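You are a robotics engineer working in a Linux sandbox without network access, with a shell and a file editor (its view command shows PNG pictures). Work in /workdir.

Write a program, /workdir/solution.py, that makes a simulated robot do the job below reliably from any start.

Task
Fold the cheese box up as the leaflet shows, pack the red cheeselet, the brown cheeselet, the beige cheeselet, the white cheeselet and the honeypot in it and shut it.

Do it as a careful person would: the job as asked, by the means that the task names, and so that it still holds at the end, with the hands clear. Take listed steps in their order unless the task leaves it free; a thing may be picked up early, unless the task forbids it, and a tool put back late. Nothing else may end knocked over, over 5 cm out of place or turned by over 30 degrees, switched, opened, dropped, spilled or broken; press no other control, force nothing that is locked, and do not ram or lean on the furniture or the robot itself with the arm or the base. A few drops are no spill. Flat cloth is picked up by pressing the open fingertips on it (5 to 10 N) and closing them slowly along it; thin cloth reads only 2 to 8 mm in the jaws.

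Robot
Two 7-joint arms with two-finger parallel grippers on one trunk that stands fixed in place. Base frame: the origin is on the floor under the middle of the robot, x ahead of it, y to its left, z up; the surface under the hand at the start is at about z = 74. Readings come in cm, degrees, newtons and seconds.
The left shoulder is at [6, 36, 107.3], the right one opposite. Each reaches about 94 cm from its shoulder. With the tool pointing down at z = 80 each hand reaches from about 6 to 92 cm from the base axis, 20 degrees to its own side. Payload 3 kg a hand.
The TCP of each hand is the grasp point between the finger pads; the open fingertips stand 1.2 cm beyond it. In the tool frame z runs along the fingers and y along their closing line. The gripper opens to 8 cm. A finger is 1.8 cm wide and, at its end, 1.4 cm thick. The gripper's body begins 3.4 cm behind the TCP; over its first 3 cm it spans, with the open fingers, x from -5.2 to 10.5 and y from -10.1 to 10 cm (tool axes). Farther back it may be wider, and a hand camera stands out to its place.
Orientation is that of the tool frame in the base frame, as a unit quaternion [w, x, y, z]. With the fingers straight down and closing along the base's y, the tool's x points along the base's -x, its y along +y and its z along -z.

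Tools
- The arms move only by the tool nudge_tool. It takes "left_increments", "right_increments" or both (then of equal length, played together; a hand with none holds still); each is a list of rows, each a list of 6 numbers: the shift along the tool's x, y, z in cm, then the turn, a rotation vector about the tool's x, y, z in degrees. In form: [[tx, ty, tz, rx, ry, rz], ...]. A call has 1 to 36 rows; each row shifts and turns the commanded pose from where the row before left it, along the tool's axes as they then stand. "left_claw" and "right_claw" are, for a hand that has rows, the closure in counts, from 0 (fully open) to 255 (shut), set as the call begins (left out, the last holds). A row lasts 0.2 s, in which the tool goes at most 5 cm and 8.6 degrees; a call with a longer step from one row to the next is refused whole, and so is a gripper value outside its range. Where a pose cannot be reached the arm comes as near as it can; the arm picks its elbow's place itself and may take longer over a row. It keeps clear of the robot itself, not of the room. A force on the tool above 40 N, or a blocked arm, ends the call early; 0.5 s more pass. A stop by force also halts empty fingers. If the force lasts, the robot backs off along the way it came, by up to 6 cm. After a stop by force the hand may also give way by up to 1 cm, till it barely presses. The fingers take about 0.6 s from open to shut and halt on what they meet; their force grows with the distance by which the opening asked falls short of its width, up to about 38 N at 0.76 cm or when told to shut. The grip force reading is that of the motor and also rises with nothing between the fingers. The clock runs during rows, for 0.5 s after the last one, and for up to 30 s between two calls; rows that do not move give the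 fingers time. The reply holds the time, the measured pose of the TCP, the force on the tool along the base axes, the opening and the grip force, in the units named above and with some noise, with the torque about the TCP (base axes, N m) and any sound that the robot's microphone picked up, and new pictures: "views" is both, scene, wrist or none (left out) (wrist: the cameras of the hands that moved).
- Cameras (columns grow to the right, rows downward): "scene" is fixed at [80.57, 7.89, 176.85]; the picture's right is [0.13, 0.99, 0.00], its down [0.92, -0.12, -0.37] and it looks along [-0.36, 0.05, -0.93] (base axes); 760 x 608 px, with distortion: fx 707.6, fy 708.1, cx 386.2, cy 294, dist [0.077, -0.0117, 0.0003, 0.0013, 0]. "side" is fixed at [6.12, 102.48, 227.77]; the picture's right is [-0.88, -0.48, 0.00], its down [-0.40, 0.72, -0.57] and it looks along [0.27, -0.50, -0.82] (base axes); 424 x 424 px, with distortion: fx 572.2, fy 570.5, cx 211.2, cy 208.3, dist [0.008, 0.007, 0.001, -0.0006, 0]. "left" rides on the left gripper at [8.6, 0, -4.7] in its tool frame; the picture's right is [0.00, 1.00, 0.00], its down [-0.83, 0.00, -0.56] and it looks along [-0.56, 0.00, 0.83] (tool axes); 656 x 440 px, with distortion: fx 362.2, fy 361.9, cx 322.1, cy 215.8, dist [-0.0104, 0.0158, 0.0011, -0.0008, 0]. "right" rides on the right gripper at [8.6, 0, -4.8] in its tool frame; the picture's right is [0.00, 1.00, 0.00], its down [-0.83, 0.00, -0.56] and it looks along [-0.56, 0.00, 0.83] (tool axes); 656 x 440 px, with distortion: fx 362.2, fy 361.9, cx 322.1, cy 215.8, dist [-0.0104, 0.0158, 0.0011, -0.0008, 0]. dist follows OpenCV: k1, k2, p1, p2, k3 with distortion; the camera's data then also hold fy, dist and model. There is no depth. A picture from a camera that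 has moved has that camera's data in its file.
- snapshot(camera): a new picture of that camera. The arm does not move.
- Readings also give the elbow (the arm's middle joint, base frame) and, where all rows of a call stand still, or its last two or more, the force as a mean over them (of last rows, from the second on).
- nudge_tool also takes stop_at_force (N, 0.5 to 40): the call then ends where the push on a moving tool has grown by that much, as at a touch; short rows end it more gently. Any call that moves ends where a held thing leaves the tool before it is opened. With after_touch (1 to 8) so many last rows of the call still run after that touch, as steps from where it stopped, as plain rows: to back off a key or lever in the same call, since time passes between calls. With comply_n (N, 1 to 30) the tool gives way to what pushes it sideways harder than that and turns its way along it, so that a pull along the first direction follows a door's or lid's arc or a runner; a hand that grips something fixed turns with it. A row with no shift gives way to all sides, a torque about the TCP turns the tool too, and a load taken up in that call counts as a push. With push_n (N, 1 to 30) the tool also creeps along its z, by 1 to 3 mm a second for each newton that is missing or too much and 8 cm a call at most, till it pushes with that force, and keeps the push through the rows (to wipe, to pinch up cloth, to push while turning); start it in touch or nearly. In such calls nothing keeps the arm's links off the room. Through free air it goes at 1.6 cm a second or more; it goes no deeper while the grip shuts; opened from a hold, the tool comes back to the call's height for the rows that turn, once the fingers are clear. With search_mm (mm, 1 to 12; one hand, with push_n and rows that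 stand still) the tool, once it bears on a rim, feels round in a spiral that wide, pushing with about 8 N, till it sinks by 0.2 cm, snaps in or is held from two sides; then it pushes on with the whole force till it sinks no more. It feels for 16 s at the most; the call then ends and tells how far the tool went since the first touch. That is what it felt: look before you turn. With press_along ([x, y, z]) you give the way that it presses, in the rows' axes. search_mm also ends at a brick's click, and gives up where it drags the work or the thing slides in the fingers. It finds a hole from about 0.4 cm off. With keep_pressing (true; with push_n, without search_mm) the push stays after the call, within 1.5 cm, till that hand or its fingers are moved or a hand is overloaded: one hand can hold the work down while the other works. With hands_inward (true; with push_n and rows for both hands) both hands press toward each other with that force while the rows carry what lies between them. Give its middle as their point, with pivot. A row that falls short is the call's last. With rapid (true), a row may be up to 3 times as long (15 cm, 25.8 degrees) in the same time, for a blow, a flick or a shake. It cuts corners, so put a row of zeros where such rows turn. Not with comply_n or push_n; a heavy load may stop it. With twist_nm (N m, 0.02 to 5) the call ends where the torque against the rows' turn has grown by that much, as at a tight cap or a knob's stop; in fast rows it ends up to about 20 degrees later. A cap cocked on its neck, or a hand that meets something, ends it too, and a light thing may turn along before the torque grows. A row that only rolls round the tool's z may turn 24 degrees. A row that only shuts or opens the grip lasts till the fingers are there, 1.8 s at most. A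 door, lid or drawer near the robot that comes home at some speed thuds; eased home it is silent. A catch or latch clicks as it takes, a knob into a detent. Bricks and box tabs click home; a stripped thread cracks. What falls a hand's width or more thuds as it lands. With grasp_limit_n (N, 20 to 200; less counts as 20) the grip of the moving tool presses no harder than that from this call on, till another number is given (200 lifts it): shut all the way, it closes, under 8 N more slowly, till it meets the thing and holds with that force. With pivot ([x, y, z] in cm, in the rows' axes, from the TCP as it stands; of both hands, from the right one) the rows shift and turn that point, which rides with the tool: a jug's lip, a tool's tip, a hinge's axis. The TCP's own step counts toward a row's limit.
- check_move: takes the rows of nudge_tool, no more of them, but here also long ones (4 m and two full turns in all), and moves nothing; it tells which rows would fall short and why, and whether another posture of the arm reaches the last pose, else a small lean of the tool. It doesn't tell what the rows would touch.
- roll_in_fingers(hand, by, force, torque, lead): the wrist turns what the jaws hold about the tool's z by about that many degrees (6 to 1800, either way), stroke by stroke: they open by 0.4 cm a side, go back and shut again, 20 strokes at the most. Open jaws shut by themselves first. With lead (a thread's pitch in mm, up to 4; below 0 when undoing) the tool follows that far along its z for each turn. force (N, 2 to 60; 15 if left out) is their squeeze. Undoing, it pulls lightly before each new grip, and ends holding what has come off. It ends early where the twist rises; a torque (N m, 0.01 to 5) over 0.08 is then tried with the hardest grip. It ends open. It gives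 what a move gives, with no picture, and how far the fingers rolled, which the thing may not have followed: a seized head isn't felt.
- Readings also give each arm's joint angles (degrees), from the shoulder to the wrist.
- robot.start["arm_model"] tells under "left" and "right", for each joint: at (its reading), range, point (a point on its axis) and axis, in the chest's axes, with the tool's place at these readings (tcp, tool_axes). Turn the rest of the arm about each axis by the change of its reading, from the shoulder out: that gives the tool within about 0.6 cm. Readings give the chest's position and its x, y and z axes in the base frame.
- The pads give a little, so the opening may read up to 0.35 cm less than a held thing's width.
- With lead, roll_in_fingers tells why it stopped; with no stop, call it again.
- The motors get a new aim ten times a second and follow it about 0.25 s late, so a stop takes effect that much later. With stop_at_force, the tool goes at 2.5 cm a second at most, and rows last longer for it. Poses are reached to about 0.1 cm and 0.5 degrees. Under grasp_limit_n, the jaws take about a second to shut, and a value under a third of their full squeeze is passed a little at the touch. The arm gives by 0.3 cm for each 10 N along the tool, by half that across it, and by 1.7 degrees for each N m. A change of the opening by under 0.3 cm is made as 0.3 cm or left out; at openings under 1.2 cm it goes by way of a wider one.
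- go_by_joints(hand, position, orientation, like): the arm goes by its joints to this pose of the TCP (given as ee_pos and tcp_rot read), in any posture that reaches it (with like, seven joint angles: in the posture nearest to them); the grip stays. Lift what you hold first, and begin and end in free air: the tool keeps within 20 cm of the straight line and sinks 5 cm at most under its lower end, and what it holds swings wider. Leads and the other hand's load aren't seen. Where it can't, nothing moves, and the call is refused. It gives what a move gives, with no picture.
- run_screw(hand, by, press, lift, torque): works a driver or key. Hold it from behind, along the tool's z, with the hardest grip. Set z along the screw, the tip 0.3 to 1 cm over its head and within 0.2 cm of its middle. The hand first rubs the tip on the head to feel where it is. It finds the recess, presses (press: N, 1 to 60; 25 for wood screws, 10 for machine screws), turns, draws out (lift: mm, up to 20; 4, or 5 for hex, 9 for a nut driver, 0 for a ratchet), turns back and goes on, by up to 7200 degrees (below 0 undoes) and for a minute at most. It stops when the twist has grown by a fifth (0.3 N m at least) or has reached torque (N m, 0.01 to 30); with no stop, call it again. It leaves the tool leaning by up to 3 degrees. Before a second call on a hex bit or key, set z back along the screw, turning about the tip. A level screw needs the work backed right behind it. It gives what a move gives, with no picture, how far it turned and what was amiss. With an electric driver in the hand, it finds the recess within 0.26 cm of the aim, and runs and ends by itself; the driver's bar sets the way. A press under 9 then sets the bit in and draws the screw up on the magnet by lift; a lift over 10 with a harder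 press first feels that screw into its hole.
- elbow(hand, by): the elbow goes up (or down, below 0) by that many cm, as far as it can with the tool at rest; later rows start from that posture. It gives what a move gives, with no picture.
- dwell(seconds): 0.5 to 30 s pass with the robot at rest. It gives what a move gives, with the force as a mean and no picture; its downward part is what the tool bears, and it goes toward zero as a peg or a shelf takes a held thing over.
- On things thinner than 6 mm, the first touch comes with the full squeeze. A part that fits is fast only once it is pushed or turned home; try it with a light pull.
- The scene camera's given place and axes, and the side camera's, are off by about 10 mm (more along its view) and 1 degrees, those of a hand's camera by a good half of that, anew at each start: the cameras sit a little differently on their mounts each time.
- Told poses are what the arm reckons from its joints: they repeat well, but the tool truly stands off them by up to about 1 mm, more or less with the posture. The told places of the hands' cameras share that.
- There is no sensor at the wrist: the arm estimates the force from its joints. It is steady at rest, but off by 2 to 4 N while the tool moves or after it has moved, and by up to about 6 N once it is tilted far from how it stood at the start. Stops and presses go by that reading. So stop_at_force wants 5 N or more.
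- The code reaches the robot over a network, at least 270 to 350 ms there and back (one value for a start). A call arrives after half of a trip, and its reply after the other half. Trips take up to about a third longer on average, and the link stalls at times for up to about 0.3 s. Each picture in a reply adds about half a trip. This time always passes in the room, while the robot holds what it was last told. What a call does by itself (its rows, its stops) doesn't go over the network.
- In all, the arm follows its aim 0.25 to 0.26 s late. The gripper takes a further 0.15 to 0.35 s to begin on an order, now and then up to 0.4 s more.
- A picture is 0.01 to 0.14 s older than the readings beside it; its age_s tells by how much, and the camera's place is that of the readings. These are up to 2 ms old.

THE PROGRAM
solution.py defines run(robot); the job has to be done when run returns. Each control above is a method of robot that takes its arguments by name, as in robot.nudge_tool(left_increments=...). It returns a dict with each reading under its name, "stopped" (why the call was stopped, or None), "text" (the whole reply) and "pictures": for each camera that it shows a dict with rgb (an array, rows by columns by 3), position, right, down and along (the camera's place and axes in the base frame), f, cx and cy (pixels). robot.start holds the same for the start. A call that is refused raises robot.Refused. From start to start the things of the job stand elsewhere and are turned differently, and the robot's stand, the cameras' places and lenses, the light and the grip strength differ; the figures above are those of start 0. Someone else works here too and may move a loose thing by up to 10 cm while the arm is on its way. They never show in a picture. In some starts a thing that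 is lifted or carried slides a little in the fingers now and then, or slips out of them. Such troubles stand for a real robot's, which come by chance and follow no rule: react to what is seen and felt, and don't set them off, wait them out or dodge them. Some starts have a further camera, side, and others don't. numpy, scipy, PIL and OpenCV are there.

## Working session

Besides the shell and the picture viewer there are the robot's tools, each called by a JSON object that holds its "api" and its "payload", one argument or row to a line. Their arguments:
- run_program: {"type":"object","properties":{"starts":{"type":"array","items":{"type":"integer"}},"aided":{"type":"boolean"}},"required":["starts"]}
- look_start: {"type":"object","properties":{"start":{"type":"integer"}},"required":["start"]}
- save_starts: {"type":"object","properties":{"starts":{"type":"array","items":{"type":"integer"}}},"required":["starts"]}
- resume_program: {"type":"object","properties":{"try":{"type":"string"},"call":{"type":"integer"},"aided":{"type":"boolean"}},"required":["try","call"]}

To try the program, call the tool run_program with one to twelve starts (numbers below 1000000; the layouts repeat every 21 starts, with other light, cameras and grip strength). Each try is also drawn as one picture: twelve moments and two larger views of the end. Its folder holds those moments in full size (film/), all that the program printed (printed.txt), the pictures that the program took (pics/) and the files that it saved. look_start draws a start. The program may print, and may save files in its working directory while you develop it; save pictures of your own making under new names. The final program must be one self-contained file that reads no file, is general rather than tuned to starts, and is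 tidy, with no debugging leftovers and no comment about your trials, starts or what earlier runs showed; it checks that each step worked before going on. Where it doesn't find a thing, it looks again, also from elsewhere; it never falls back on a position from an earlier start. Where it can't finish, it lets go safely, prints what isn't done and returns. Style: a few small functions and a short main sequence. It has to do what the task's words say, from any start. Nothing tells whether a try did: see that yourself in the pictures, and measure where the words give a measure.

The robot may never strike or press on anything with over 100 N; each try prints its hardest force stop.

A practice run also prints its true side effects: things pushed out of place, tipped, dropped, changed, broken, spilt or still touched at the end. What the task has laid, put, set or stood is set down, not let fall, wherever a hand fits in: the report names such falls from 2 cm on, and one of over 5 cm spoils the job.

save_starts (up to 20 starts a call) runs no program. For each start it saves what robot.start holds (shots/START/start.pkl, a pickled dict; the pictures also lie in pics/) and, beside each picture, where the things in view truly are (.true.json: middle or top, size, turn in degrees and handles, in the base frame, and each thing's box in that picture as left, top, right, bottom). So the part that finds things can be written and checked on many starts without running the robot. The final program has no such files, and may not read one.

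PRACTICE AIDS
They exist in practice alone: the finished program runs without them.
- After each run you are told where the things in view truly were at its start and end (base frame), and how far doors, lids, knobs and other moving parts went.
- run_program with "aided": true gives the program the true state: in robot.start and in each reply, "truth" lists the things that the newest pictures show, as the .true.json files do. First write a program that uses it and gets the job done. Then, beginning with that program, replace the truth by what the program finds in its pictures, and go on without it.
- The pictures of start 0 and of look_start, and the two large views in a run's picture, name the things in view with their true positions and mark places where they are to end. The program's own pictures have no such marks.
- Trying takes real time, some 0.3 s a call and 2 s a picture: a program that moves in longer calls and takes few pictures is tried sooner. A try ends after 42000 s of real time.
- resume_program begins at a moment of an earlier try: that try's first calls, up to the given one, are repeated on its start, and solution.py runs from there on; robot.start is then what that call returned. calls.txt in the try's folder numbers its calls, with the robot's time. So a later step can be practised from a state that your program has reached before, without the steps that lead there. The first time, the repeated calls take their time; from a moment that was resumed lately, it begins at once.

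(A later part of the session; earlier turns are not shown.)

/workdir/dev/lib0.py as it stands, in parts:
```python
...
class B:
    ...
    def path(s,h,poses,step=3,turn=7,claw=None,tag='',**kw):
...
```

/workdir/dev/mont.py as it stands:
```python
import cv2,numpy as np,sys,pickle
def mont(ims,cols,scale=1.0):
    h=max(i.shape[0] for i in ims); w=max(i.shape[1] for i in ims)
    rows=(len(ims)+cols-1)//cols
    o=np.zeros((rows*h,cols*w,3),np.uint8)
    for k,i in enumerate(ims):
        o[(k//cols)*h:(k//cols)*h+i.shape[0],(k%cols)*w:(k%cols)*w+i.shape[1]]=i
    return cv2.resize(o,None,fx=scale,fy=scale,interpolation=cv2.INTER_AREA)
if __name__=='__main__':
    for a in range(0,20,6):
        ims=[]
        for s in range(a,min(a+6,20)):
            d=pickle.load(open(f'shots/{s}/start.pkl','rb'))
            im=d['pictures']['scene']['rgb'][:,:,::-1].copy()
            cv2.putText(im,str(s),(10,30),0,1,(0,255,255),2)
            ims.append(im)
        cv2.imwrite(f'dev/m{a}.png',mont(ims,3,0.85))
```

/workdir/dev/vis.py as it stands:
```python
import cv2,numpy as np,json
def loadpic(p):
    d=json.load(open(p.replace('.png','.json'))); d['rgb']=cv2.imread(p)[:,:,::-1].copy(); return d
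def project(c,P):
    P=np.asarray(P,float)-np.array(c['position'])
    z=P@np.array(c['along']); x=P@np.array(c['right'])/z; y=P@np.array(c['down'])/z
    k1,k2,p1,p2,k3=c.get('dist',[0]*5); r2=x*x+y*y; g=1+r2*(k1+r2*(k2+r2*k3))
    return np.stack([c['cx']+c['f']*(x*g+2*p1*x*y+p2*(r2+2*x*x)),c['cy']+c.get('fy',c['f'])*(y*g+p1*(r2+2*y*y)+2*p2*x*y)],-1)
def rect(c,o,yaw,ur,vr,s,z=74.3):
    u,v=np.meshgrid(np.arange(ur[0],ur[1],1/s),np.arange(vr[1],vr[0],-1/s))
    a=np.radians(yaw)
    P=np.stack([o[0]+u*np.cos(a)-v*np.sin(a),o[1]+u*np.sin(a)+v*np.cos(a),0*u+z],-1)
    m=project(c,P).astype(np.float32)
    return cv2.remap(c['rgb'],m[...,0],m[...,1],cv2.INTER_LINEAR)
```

{"api": "run_program", "payload": {
  "starts": [0,2,12,16,17,19],
  "aided": true
}}

```text
start 0: the program ran to its end; ended at 27 s after 12 calls; force stops 0; side effects: none; picture: runs/067_start0/film.png
truly, at the start (base frame, cm): cheese box middle [51.2, 13.1, 74.1], turned 37.0 degrees; red cheeselet middle [65.5, 31.3, 75.2], turned 130.0 degrees; cheese box inside top [51.1, 13.2, 74.3], turned 37.0 degrees; brown cheeselet middle [47.5, 51.7, 75.2], turned -116.0 degrees; beige cheeselet middle [68.5, 39.9, 75.2], turned 14.0 degrees; white cheeselet middle [49.5, -19.8, 75.2], turned 89.0 degrees; honeypot middle [64.0, -20.4, 75.5], turned 170.0 degrees; cheese box right lid wing middle [45.5, 37.6, 74.1], turned to 0.0 degrees (shut 90.0, open 0.0); cheese box right back ear middle [53.1, 29.0, 74.1], turned to 0.0 degrees (shut 90.0, open 0.0); cheese box left front ear middle [49.3, -3.0, 74.1], turned to -0.0 degrees (shut 90.0, open 0.0); cheese box inner wall middle [61.5, -0.7, 74.1], turned to 0.0 degrees (shut 90.0, open 0.0); cheese box wall top middle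 [59.8, 1.5, 74.1], turned to -0.0 degrees (shut 90.0, open 0.0); cheese box lid middle [37.6, 31.3, 74.1], turned to 0.0 degrees (shut 90.0, open 0.0); cheese box front wall middle [58.2, 3.8, 74.1], turned to -0.0 degrees (shut 90.0, open 0.0); cheese box lid flap middle [31.2, 39.8, 74.1], turned to 0.0 degrees (shut 90.0, open 0.0); cheese box back wall middle [44.2, 22.4, 74.1], turned to -0.0 degrees (shut 90.0, open 0.0)
truly, at the end (base frame, cm): cheese box middle [51.2, 13.1, 74.1], turned 37.0 degrees; red cheeselet middle [65.5, 31.3, 75.2], turned 130.0 degrees; cheese box inside top [51.1, 13.2, 74.3], turned 37.0 degrees; brown cheeselet middle [47.5, 51.7, 75.2], turned -116.0 degrees; beige cheeselet middle [68.5, 39.9, 75.2], turned 14.0 degrees; white cheeselet middle [49.5, -19.8, 75.2], turned 89.0 degrees; honeypot middle [64.0, -20.4, 75.5], turned 170.0 degrees; cheese box right back ear middle [53.1, 29.0, 74.1], turned to 0.0 degrees (shut 90.0, open 0.0); cheese box right lid wing middle [45.5, 37.6, 74.1], turned to 0.0 degrees (shut 90.0, open 0.0); cheese box back wall middle [44.2, 22.4, 74.1], turned to -0.0 degrees (shut 90.0, open 0.0); cheese box lid middle [37.6, 31.3, 74.1], turned to 0.0 degrees (shut 90.0, open 0.0); cheese box right side middle [60.1, 19.7, 74.1], turned to 0.0 degrees (shut 90.0, open 0.0); cheese box lid flap middle [31.2, 39.8, 74.1], turned to 0.0 degrees (shut 90.0, open 0.0); cheese box left lid wing middle [29.3, 25.5, 74.1], turned to 0.0 degrees (shut 90.0, open 0.0); cheese box left back ear middle [35.4, 15.7, 74.1], turned to 0.0 degrees (shut 90.0, open 0.0); cheese box right front ear middle [67.1, 10.3, 74.1], turned to -0.0 degrees (shut 90.0, open 0.0)
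truly, parts that move: cheese box right lid wing turns from 90 (shut) to 0 (open) degrees: 0 at the start, 0 to 0 on the way, 0 at the end; cheese box right back ear turns from 90 (shut) to 0 (open) degrees: 0 at the start, 0 to 0 on the way, 0 at the end; cheese box left front ear turns from 90 (shut) to 0 (open) degrees: -0 at the start, -0 to -0 on the way, -0 at the end; cheese box inner wall turns from 90 (shut) to 0 (open) degrees: 0 at the start, 0 to 0 on the way, 0 at the end; cheese box wall top turns from 90 (shut) to 0 (open) degrees: -0 at the start, -0 to -0 on the way, -0 at the end; cheese box lid turns from 90 (shut) to 0 (open) degrees: 0 at the start, 0 to 0 on the way, 0 at the end; cheese box front wall turns from 90 (shut) to 0 (open) degrees: -0 at the start, -0 to -0 on the way, -0 at the end; cheese box lid flap turns from 90 (shut) to 0 (open) degrees: 0 at the start, 0 to 0 on the way, 0 at the end

start 2: the program ran to its end; ended at 25 s after 12 calls; force stops 0; side effects: none; picture: runs/067_start2/film.png
truly, at the start (base frame, cm): cheese box middle [61.6, -8.0, 74.1], turned 98.0 degrees; red cheeselet middle [62.2, 25.7, 75.2], turned 13.0 degrees; cheese box inside top [61.5, -8.0, 74.3], turned 98.0 degrees; brown cheeselet middle [73.4, 35.8, 75.2], turned 173.0 degrees; beige cheeselet middle [64.0, 42.8, 75.2], turned 20.0 degrees; white cheeselet middle [62.5, -36.9, 75.2], turned 119.0 degrees; honeypot middle [80.7, -35.4, 75.5], turned 146.0 degrees; cheese box left back ear middle [51.6, -20.5, 74.1], turned to 0.0 degrees (shut 90.0, open 0.0); cheese box left side middle [63.1, -19.0, 74.1], turned to 0.0 degrees (shut 90.0, open 0.0); cheese box left lid wing middle [40.1, -21.0, 74.1], turned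 to 0.0 degrees (shut 90.0, open 0.0); cheese box back wall middle [50.1, -9.5, 74.1], turned to -0.0 degrees (shut 90.0, open 0.0); cheese box lid middle [39.1, -11.0, 74.1], turned to -0.0 degrees (shut 90.0, open 0.0); cheese box left front ear middle [74.8, -17.4, 74.1], turned to -0.0 degrees (shut 90.0, open 0.0); cheese box right back ear middle [48.7, 1.5, 74.1], turned to 0.0 degrees (shut 90.0, open 0.0); cheese box front wall middle [73.2, -6.4, 74.1], turned to -0.0 degrees (shut 90.0, open 0.0); cheese box lid flap middle [28.6, -12.4, 74.1], turned to -0.0 degrees (shut 90.0, open 0.0)
truly, at the end (base frame, cm): cheese box middle [61.6, -8.0, 74.1], turned 98.0 degrees; red cheeselet middle [62.2, 25.7, 75.2], turned 13.0 degrees; cheese box inside top [61.5, -8.0, 74.3], turned 98.0 degrees; brown cheeselet middle [73.4, 35.8, 75.2], turned 173.0 degrees; beige cheeselet middle [64.0, 42.8, 75.2], turned 20.0 degrees; white cheeselet middle [62.5, -36.9, 75.2], turned 119.0 degrees; honeypot middle [80.7, -35.4, 75.5], turned 146.0 degrees; cheese box left back ear middle [51.6, -20.5, 74.1], turned to 0.0 degrees (shut 90.0, open 0.0); cheese box left lid wing middle [40.1, -21.0, 74.1], turned to 0.0 degrees (shut 90.0, open 0.0); cheese box left side middle [63.1, -19.0, 74.1], turned to 0.0 degrees (shut 90.0, open 0.0); cheese box back wall middle [50.1, -9.5, 74.1], turned to -0.0 degrees (shut 90.0, open 0.0); cheese box lid middle [39.1, -11.0, 74.1], turned to -0.0 degrees (shut 90.0, open 0.0); cheese box left front ear middle [74.8, -17.4, 74.1], turned to -0.0 degrees (shut 90.0, open 0.0); cheese box right side middle [60.2, 3.1, 74.1], turned to 0.0 degrees (shut 90.0, open 0.0); cheese box lid flap middle [28.6, -12.4, 74.1], turned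 to -0.0 degrees (shut 90.0, open 0.0); cheese box right back ear middle [48.7, 1.5, 74.1], turned to 0.0 degrees (shut 90.0, open 0.0)
truly, parts that move: cheese box left back ear turns from 90 (shut) to 0 (open) degrees: 0 at the start, 0 to 0 on the way, 0 at the end; cheese box left side turns from 90 (shut) to 0 (open) degrees: 0 at the start, 0 to 0 on the way, 0 at the end; cheese box left lid wing turns from 90 (shut) to 0 (open) degrees: 0 at the start, 0 to 0 on the way, 0 at the end; cheese box back wall turns from 90 (shut) to 0 (open) degrees: -0 at the start, -0 to -0 on the way, -0 at the end; cheese box lid turns from 90 (shut) to 0 (open) degrees: -0 at the start, -0 to -0 on the way, -0 at the end; cheese box left front ear turns from 90 (shut) to 0 (open) degrees: -0 at the start, -0 to -0 on the way, -0 at the end; cheese box right back ear turns from 90 (shut) to 0 (open) degrees: 0 at the start, 0 to 0 on the way, 0 at the end; cheese box front wall turns from 90 (shut) to 0 (open) degrees: -0 at the start, -0 to -0 on the way, -0 at the end

start 12: the program ran to its end; ended at 27 s after 12 calls; force stops 0; side effects: none; picture: runs/067_start12/film.png
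truly, at the start (base frame, cm): cheese box middle [64.5, 24.9, 74.1], turned 96.0 degrees; red cheeselet middle [52.5, 48.1, 75.2], turned -140.0 degrees; cheese box inside top [64.4, 24.8, 74.3], turned 96.0 degrees; brown cheeselet middle [68.9, 60.3, 75.2], turned 61.0 degrees; beige cheeselet middle [68.2, 46.1, 75.2], turned 70.0 degrees; white cheeselet middle [75.3, -17.7, 75.2], turned 48.0 degrees; honeypot middle [37.3, -9.9, 75.5], turned 127.0 degrees; cheese box right back ear middle [51.9, 34.7, 74.1], turned to 0.0 degrees (shut 90.0, open 0.0); cheese box right lid wing middle [40.6, 32.6, 74.1], turned to 0.0 degrees (shut 90.0, open 0.0); cheese box left side middle [65.7, 13.8, 74.1], turned to 0.0 degrees (shut 90.0, open 0.0); cheese box left back ear middle [54.1, 12.6, 74.1], turned to 0.0 degrees (shut 90.0, open 0.0); cheese box right side middle [63.4, 35.9, 74.1], turned to 0.0 degrees (shut 90.0, open 0.0); cheese box left front ear middle [77.3, 15.0, 74.1], turned to -0.0 degrees (shut 90.0, open 0.0); cheese box back wall middle [53.0, 23.7, 74.1], turned to -0.0 degrees (shut 90.0, open 0.0); cheese box left lid wing middle [42.6, 12.4, 74.1], turned to 0.0 degrees (shut 90.0, open 0.0); cheese box lid middle [41.9, 22.5, 74.1], turned to 0.0 degrees (shut 90.0, open 0.0)
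truly, at the end (base frame, cm): cheese box middle [64.5, 24.9, 74.1], turned 96.0 degrees; red cheeselet middle [52.5, 48.1, 75.2], turned -140.0 degrees; cheese box inside top [64.4, 24.8, 74.3], turned 96.0 degrees; brown cheeselet middle [68.9, 60.3, 75.2], turned 61.0 degrees; beige cheeselet middle [68.2, 46.1, 75.2], turned 70.0 degrees; white cheeselet middle [75.3, -17.7, 75.2], turned 48.0 degrees; honeypot middle [37.3, -9.9, 75.5], turned 127.0 degrees; cheese box right back ear middle [51.9, 34.7, 74.1], turned to 0.0 degrees (shut 90.0, open 0.0); cheese box back wall middle [53.0, 23.7, 74.1], turned to -0.0 degrees (shut 90.0, open 0.0); cheese box right lid wing middle [40.6, 32.6, 74.1], turned to 0.0 degrees (shut 90.0, open 0.0); cheese box right side middle [63.4, 35.9, 74.1], turned to 0.0 degrees (shut 90.0, open 0.0); cheese box lid middle [41.9, 22.5, 74.1], turned to 0.0 degrees (shut 90.0, open 0.0); cheese box left back ear middle [54.1, 12.6, 74.1], turned to 0.0 degrees (shut 90.0, open 0.0); cheese box left lid wing middle [42.6, 12.4, 74.1], turned to 0.0 degrees (shut 90.0, open 0.0); cheese box right front ear middle [75.1, 37.1, 74.1], turned to -0.0 degrees (shut 90.0, open 0.0); cheese box left side middle [65.7, 13.8, 74.1], turned to 0.0 degrees (shut 90.0, open 0.0)
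truly, parts that move: cheese box right back ear turns from 90 (shut) to 0 (open) degrees: 0 at the start, 0 to 0 on the way, 0 at the end; cheese box right lid wing turns from 90 (shut) to 0 (open) degrees: 0 at the start, 0 to 0 on the way, 0 at the end; cheese box left side turns from 90 (shut) to 0 (open) degrees: 0 at the start, 0 to 0 on the way, 0 at the end; cheese box left back ear turns from 90 (shut) to 0 (open) degrees: 0 at the start, 0 to 0 on the way, 0 at the end; cheese box right side turns from 90 (shut) to 0 (open) degrees: 0 at the start, 0 to 0 on the way, 0 at the end; cheese box left front ear turns from 90 (shut) to 0 (open) degrees: -0 at the start, -0 to -0 on the way, -0 at the end; cheese box back wall turns from 90 (shut) to 0 (open) degrees: -0 at the start, -0 to -0 on the way, -0 at the end; cheese box left lid wing turns from 90 (shut) to 0 (open) degrees: 0 at the start, 0 to 0 on the way, 0 at the end

start 16: the program ran to its end; ended at 26 s after 12 calls; force stops 0; side effects: none; picture: runs/067_start16/film.png
truly, at the start (base frame, cm): cheese box middle [57.7, -15.8, 74.1], turned -34.0 degrees; red cheeselet middle [54.2, 25.7, 75.2], turned 112.0 degrees; cheese box inside top [57.8, -15.7, 74.3], turned -34.0 degrees; brown cheeselet middle [66.4, 24.5, 75.2], turned 130.0 degrees; beige cheeselet middle [93.8, 25.4, 75.2], turned -10.0 degrees; white cheeselet middle [76.9, -35.9, 75.2], turned 149.0 degrees; honeypot middle [70.9, -47.1, 75.5], turned 106.0 degrees; cheese box inner wall middle [48.2, -30.1, 74.1], turned to 0.0 degrees (shut 90.0, open 0.0); cheese box wall top middle [49.7, -27.8, 74.1], turned to -0.0 degrees (shut 90.0, open 0.0); cheese box front wall middle [51.2, -25.5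, 74.1], turned to -0.0 degrees (shut 90.0, open 0.0); cheese box left front ear middle [42.0, -19.4, 74.1], turned to -0.0 degrees (shut 90.0, open 0.0); cheese box right front ear middle [60.4, -31.7, 74.1], turned to -0.0 degrees (shut 90.0, open 0.0); cheese box left lid wing middle [62.1, 9.0, 74.1], turned to 0.0 degrees (shut 90.0, open 0.0); cheese box left side middle [48.5, -9.6, 74.1], turned to 0.0 degrees (shut 90.0, open 0.0); cheese box lid flap middle [76.3, 11.9, 74.1], turned to 0.0 degrees (shut 90.0, open 0.0); cheese box right side middle [67.0, -22.0, 74.1], turned to 0.0 degrees (shut 90.0, open 0.0)
truly, at the end (base frame, cm): cheese box middle [57.7, -15.8, 74.1], turned -34.0 degrees; red cheeselet middle [54.2, 25.7, 75.2], turned 112.0 degrees; cheese box inside top [57.8, -15.7, 74.3], turned -34.0 degrees; brown cheeselet middle [66.4, 24.5, 75.2], turned 130.0 degrees; beige cheeselet middle [93.8, 25.4, 75.2], turned -10.0 degrees; white cheeselet middle [76.9, -35.9, 75.2], turned 149.0 degrees; honeypot middle [70.9, -47.1, 75.5], turned 106.0 degrees; cheese box inner wall middle [48.2, -30.1, 74.1], turned to 0.0 degrees (shut 90.0, open 0.0); cheese box wall top middle [49.7, -27.8, 74.1], turned to -0.0 degrees (shut 90.0, open 0.0); cheese box front wall middle [51.2, -25.5, 74.1], turned to -0.0 degrees (shut 90.0, open 0.0); cheese box right front ear middle [60.4, -31.7, 74.1], turned to -0.0 degrees (shut 90.0, open 0.0); cheese box left front ear middle [42.0, -19.4, 74.1], turned to -0.0 degrees (shut 90.0, open 0.0); cheese box right side middle [67.0, -22.0, 74.1], turned to 0.0 degrees (shut 90.0, open 0.0); cheese box left side middle [48.5, -9.6, 74.1], turned to 0.0 degrees (shut 90.0, open 0.0); cheese box left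 lid wing middle [62.1, 9.0, 74.1], turned to 0.0 degrees (shut 90.0, open 0.0); cheese box back wall middle [64.2, -6.1, 74.1], turned to -0.0 degrees (shut 90.0, open 0.0)
truly, parts that move: cheese box inner wall turns from 90 (shut) to 0 (open) degrees: 0 at the start, 0 to 0 on the way, 0 at the end; cheese box wall top turns from 90 (shut) to 0 (open) degrees: -0 at the start, -0 to -0 on the way, -0 at the end; cheese box front wall turns from 90 (shut) to 0 (open) degrees: -0 at the start, -0 to -0 on the way, -0 at the end; cheese box left front ear turns from 90 (shut) to 0 (open) degrees: -0 at the start, -0 to -0 on the way, -0 at the end; cheese box right front ear turns from 90 (shut) to 0 (open) degrees: -0 at the start, -0 to -0 on the way, -0 at the end; cheese box left lid wing turns from 90 (shut) to 0 (open) degrees: 0 at the start, 0 to 0 on the way, 0 at the end; cheese box left side turns from 90 (shut) to 0 (open) degrees: 0 at the start, 0 to 0 on the way, 0 at the end; cheese box lid flap turns from 90 (shut) to 0 (open) degrees: 0 at the start, 0 to 0 on the way, 0 at the end

start 17: the program ran to its end; ended at 27 s after 12 calls; force stops 0; side effects: none; picture: runs/067_start17/film.png
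truly, at the start (base frame, cm): cheese box middle [66.1, 8.7, 74.1], turned 164.0 degrees; red cheeselet middle [69.1, 39.4, 75.2], turned 130.0 degrees; cheese box inside top [66.1, 8.6, 74.3], turned 164.0 degrees; brown cheeselet middle [39.3, 17.0, 75.2], turned 43.0 degrees; beige cheeselet middle [52.5, 44.9, 75.2], turned 40.0 degrees; white cheeselet middle [55.8, -32.1, 75.2], turned -60.0 degrees; honeypot middle [89.9, -31.0, 75.5], turned 77.0 degrees; cheese box right front ear middle [58.6, 23.0, 74.1], turned to -0.0 degrees (shut 90.0, open 0.0); cheese box lid flap middle [57.1, -23.4, 74.1], turned to 0.0 degrees (shut 90.0, open 0.0); cheese box left lid wing middle [69.7, -16.2, 74.1], turned to 0.0 degrees (shut 90.0, open 0.0); cheese box lid middle [60.0, -13.2, 74.1], turned to 0.0 degrees (shut 90.0, open 0.0); cheese box right side middle [55.4, 11.7, 74.1], turned to 0.0 degrees (shut 90.0, open 0.0); cheese box wall top middle [70.0, 22.6, 74.1], turned to -0.0 degrees (shut 90.0, open 0.0); cheese box front wall middle [69.2, 19.9, 74.1], turned to -0.0 degrees (shut 90.0, open 0.0); cheese box inner wall middle [70.7, 25.3, 74.1], turned to 0.0 degrees (shut 90.0, open 0.0); cheese box right lid wing middle [50.2, -10.8, 74.1], turned to 0.0 degrees (shut 90.0, open 0.0)
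truly, at the end (base frame, cm): cheese box middle [66.1, 8.7, 74.1], turned 164.0 degrees; red cheeselet middle [69.1, 39.4, 75.2], turned 130.0 degrees; cheese box inside top [66.1, 8.6, 74.3], turned 164.0 degrees; brown cheeselet middle [39.3, 17.0, 75.2], turned 43.0 degrees; beige cheeselet middle [52.5, 44.9, 75.2], turned 40.0 degrees; white cheeselet middle [55.8, -32.1, 75.2], turned -60.0 degrees; honeypot middle [89.9, -31.0, 75.5], turned 77.0 degrees; cheese box lid flap middle [57.1, -23.4, 74.1], turned to 0.0 degrees (shut 90.0, open 0.0); cheese box right front ear middle [58.6, 23.0, 74.1], turned to -0.0 degrees (shut 90.0, open 0.0); cheese box inner wall middle [70.7, 25.3, 74.1], turned to 0.0 degrees (shut 90.0, open 0.0); cheese box wall top middle [70.0, 22.6, 74.1], turned to -0.0 degrees (shut 90.0, open 0.0); cheese box lid middle [60.0, -13.2, 74.1], turned to 0.0 degrees (shut 90.0, open 0.0); cheese box right side middle [55.4, 11.7, 74.1], turned to 0.0 degrees (shut 90.0, open 0.0); cheese box front wall middle [69.2, 19.9, 74.1], turned to -0.0 degrees (shut 90.0, open 0.0); cheese box right lid wing middle [50.2, -10.8, 74.1], turned to 0.0 degrees (shut 90.0, open 0.0); cheese box left lid wing middle [69.7, -16.2, 74.1], turned to 0.0 degrees (shut 90.0, open 0.0)
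truly, parts that move: cheese box right front ear turns from 90 (shut) to 0 (open) degrees: -0 at the start, -0 to -0 on the way, -0 at the end; cheese box lid flap turns from 90 (shut) to 0 (open) degrees: 0 at the start, 0 to 0 on the way, 0 at the end; cheese box left lid wing turns from 90 (shut) to 0 (open) degrees: 0 at the start, 0 to 0 on the way, 0 at the end; cheese box lid turns from 90 (shut) to 0 (open) degrees: 0 at the start, 0 to 0 on the way, 0 at the end; cheese box right side turns from 90 (shut) to 0 (open) degrees: 0 at the start, 0 to 0 on the way, 0 at the end; cheese box wall top turns from 90 (shut) to 0 (open) degrees: -0 at the start, -0 to -0 on the way, -0 at the end; cheese box front wall turns from 90 (shut) to 0 (open) degrees: -0 at the start, -0 to -0 on the way, -0 at the end; cheese box inner wall turns from 90 (shut) to 0 (open) degrees: 0 at the start, 0 to 0 on the way, 0 at the end

start 19: the program ran to its end; ended at 27 s after 12 calls; force stops 0; side effects: none; picture: runs/067_start19/film.png
truly, at the start (base frame, cm): cheese box middle [63.4, 24.0, 74.1], turned 53.0 degrees; red cheeselet middle [92.7, 29.7, 75.2], turned -45.0 degrees; cheese box inside top [63.2, 24.1, 74.3], turned 53.0 degrees; brown cheeselet middle [89.3, 48.8, 75.2], turned -175.0 degrees; beige cheeselet middle [76.5, 51.3, 75.2], turned 170.0 degrees; white cheeselet middle [81.8, -19.7, 75.2], turned -153.0 degrees; honeypot middle [55.3, -3.1, 75.5], turned -61.0 degrees; cheese box lid middle [45.3, 37.8, 74.1], turned to -0.0 degrees (shut 90.0, open 0.0); cheese box back wall middle [54.1, 31.0, 74.1], turned to -0.0 degrees (shut 90.0, open 0.0); cheese box right lid wing middle [51.2, 46.0, 74.1], turned to 0.0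 degrees (shut 90.0, open 0.0); cheese box left lid wing middle [38.9, 29.9, 74.1], turned to 0.0 degrees (shut 90.0, open 0.0); cheese box right back ear middle [60.9, 39.8, 74.1], turned to 0.0 degrees (shut 90.0, open 0.0); cheese box lid flap middle [36.8, 44.2, 74.1], turned to 0.0 degrees (shut 90.0, open 0.0); cheese box left back ear middle [47.4, 22.2, 74.1], turned to 0.0 degrees (shut 90.0, open 0.0); cheese box left side middle [56.6, 15.1, 74.1], turned to 0.0 degrees (shut 90.0, open 0.0); cheese box left front ear middle [65.9, 8.0, 74.1], turned to -0.0 degrees (shut 90.0, open 0.0)
truly, at the end (base frame, cm): cheese box middle [63.4, 24.0, 74.1], turned 53.0 degrees; red cheeselet middle [92.7, 29.7, 75.2], turned -45.0 degrees; cheese box inside top [63.2, 24.1, 74.3], turned 53.0 degrees; brown cheeselet middle [89.3, 48.8, 75.2], turned -175.0 degrees; beige cheeselet middle [76.5, 51.3, 75.2], turned 170.0 degrees; white cheeselet middle [81.8, -19.7, 75.2], turned -153.0 degrees; honeypot middle [55.3, -3.1, 75.5], turned -61.0 degrees; cheese box back wall middle [54.1, 31.0, 74.1], turned to -0.0 degrees (shut 90.0, open 0.0); cheese box lid middle [45.3, 37.8, 74.1], turned to -0.0 degrees (shut 90.0, open 0.0); cheese box right back ear middle [60.9, 39.8, 74.1], turned to 0.0 degrees (shut 90.0, open 0.0); cheese box left back ear middle [47.4, 22.2, 74.1], turned to 0.0 degrees (shut 90.0, open 0.0); cheese box right lid wing middle [51.2, 46.0, 74.1], turned to 0.0 degrees (shut 90.0, open 0.0); cheese box left lid wing middle [38.9, 29.9, 74.1], turned to 0.0 degrees (shut 90.0, open 0.0); cheese box right side middle [70.1, 32.8, 74.1], turned to 0.0 degrees (shut 90.0, open 0.0); cheese box left side middle [56.6, 15.1, 74.1], turned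 to 0.0 degrees (shut 90.0, open 0.0); cheese box lid flap middle [36.8, 44.2, 74.1], turned to 0.0 degrees (shut 90.0, open 0.0)
truly, parts that move: cheese box lid turns from 90 (shut) to 0 (open) degrees: -0 at the start, -0 to -0 on the way, -0 at the end; cheese box back wall turns from 90 (shut) to 0 (open) degrees: -0 at the start, -0 to -0 on the way, -0 at the end; cheese box right lid wing turns from 90 (shut) to 0 (open) degrees: 0 at the start, 0 to 0 on the way, 0 at the end; cheese box left lid wing turns from 90 (shut) to 0 (open) degrees: 0 at the start, 0 to 0 on the way, 0 at the end; cheese box right back ear turns from 90 (shut) to 0 (open) degrees: 0 at the start, 0 to 0 on the way, 0 at the end; cheese box lid flap turns from 90 (shut) to 0 (open) degrees: 0 at the start, 0 to 0 on the way, 0 at the end; cheese box left back ear turns from 90 (shut) to 0 (open) degrees: 0 at the start, 0 to 0 on the way, 0 at the end; cheese box left side turns from 90 (shut) to 0 (open) degrees: 0 at the start, 0 to 0 on the way, 0 at the end
```

```bash
cd /workdir && cat > dev/data.py <<'E'
import sys,glob,pickle,json,cv2,numpy as np
sys.path.insert(0,'/workdir/dev')
from vis import loadpic
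from mont import mont
def shots(run):
    S=pickle.load(open(run+'/shots.pkl','rb'))
    fs=[f for f in sorted(glob.glob(run+'/pics/*.png'),key=lambda f:int(f.split('/')[-1].split('_')[0])) if not f.split('/')[-1].startswith('000')]
    fs=fs[len(fs)-len(S):] if len(fs)>len(S) else fs
    for s,f in zip(S,fs):
        assert s['camera'] in f,(s['camera'],f)
        s['file']=f
    return S[:len(fs)]
def pic(s): return loadpic(s['file'])
E
python3 - <<'E'
import sys; sys.path.insert(0,'dev')
from data import *
from vis import rect
ims=[]
for run in sorted(glob.glob('runs/06[67]_*')):
    S=shots(run)
    t=[rect(pic(s),(0,0),-90,(-85,85),(10,125),2.8,74.0)[:,:,::-1] for s in S]
    W=t[0].shape[1]
    A=np.hstack([t[[s['camera'] for s in S[:2]].index('left')][:,:W//2],t[[s['camera'] for s in S[:2]].index('right')][:,W//2:]])
    B=np.hstack([t[2+[s['camera'] for s in S[2:]].index('left')][:,:W//2],t[2+[s['camera'] for s in S[2:]].index('right')][:,W//2:]])
    im=np.where(A.any(2,keepdims=True),A,B).copy()
    cv2.putText(im,run[-7:],(5,15),0,0.5,(0,255,255),1)
    ims.append(im)
cv2.imwrite('dev/v.png',mont(ims,4))
E
grep -h "^\[" runs/067*/log.txt
```

```text
[-98.9, 42.8, 111.9, 133.7, -41.9, 71.1, -54.1] [10.61, -56.2, 132.59]
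[-98.9, 42.9, 111.7, 133.6, -41.7, 71.1, -54.1] [10.61, 56.2, 132.48]
[-99.2, 42.6, 112.1, 133.8, -41.6, 70.9, -53.9] [10.49, -56.1, 132.7]
[-98.9, 42.9, 111.8, 133.6, -41.9, 71.1, -54.1] [10.6, 56.2, 132.49]
[-98.7, 42.7, 111.7, 133.5, -41.8, 71.2, -54.0] [10.7, 56.08, 132.61]
[-98.8, 42.7, 111.8, 133.6, -41.7, 71.1, -54.0] [10.59, -56.2, 132.6]
[-99.1, 42.7, 112.0, 133.8, -41.7, 70.8, -54.0] [10.52, -56.1, 132.6]
[-98.9, 42.7, 111.8, 133.6, -41.9, 71.1, -54.1] [10.58, 56.1, 132.58]
[-99.0, 42.7, 111.8, 133.7, -41.6, 71.0, -54.1] [10.59, -56.09, 132.62]
[-98.8, 42.6, 111.7, 133.5, -41.6, 71.1, -54.3] [10.71, 56.1, 132.61]
[-98.9, 42.4, 111.8, 133.6, -41.6, 71.0, -54.4] [10.61, -56.0, 132.71]
[-98.0, 44.1, 111.4, 133.5, -43.1, 71.9, -53.3] [10.9, 56.7, 132.11]
```

View /workdir/dev/v.png

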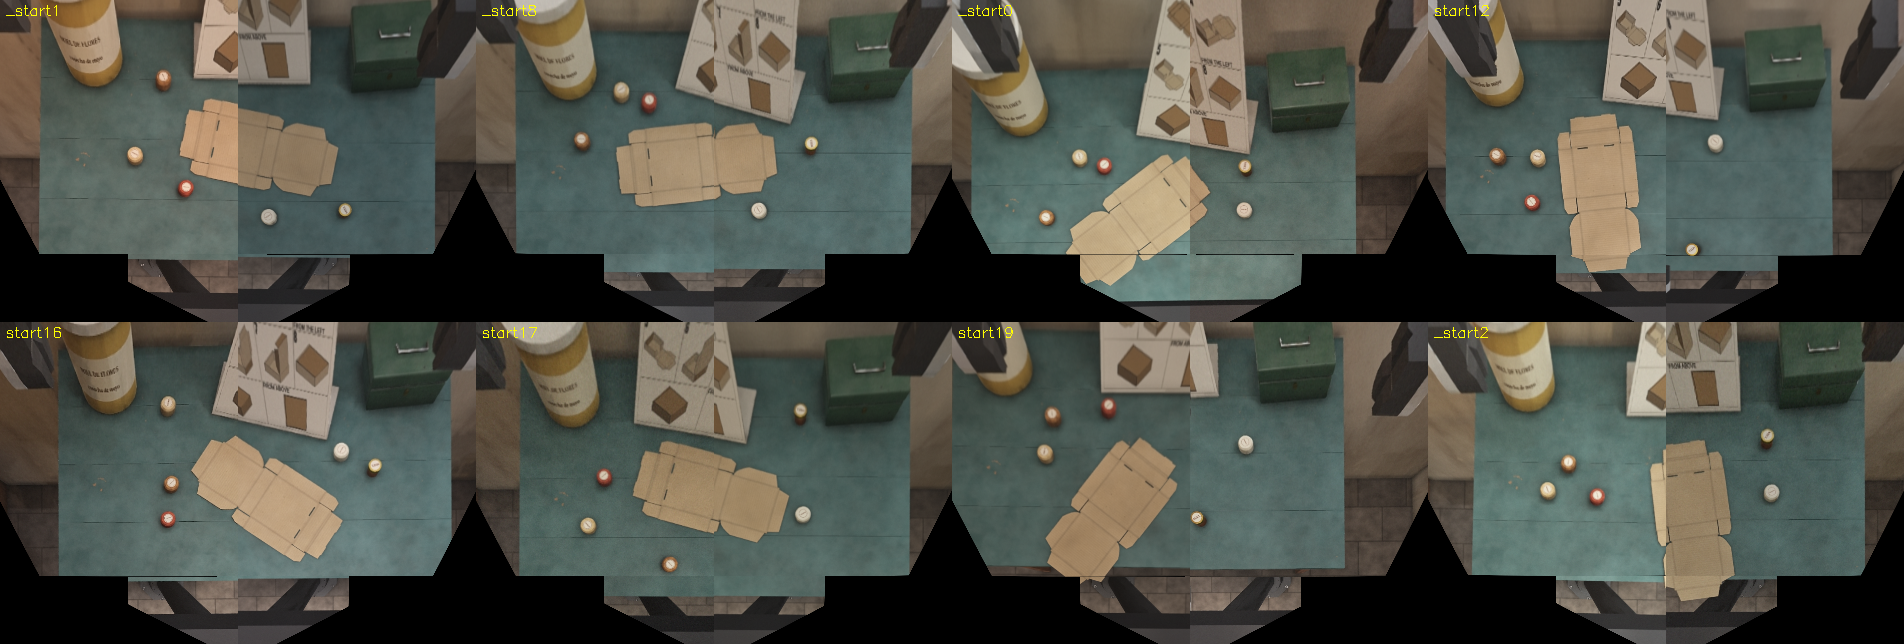

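```bash
cd /workdir && python3 - <<'E'
import sys; sys.path.insert(0,'dev')
from data import *
from vis import project
ims=[]
for run in sorted(glob.glob('runs/06[67]_*')):
    S=shots(run)
    row=[]
    for name in ('red cheeselet','brown cheeselet','beige cheeselet','white cheeselet','honeypot'):
        best=[]
        for s in S:
            T={t['name']:t for t in s['truth']}
            if name in T:
                c=pic(s); P=np.array(T[name]['centre']); q=project(c,P)
                if 35<q[0]<620 and 35<q[1]<405: best.append((np.linalg.norm(P-c['position']),c,q))
        best.sort(key=lambda b:b[0])
        for d,c,q in (best[0],best[-1]) if best else ():
            w=int(362*4.2/d*1.2); crop=cv2.getRectSubPix(c['rgb'],(2*w,2*w),tuple(q))
            im=cv2.resize(crop,(130,130),interpolation=cv2.INTER_CUBIC)[:,:,::-1].copy(); cv2.putText(im,'%.0f'%d,(2,12),0,0.4,(0,255,255),1); row.append(im)
        if not best: row+=[np.zeros((130,130,3),np.uint8)]*2
    ims+=row
cv2.imwrite('dev/v.png',mont(ims,10))
E
```

```text
(no output)
```

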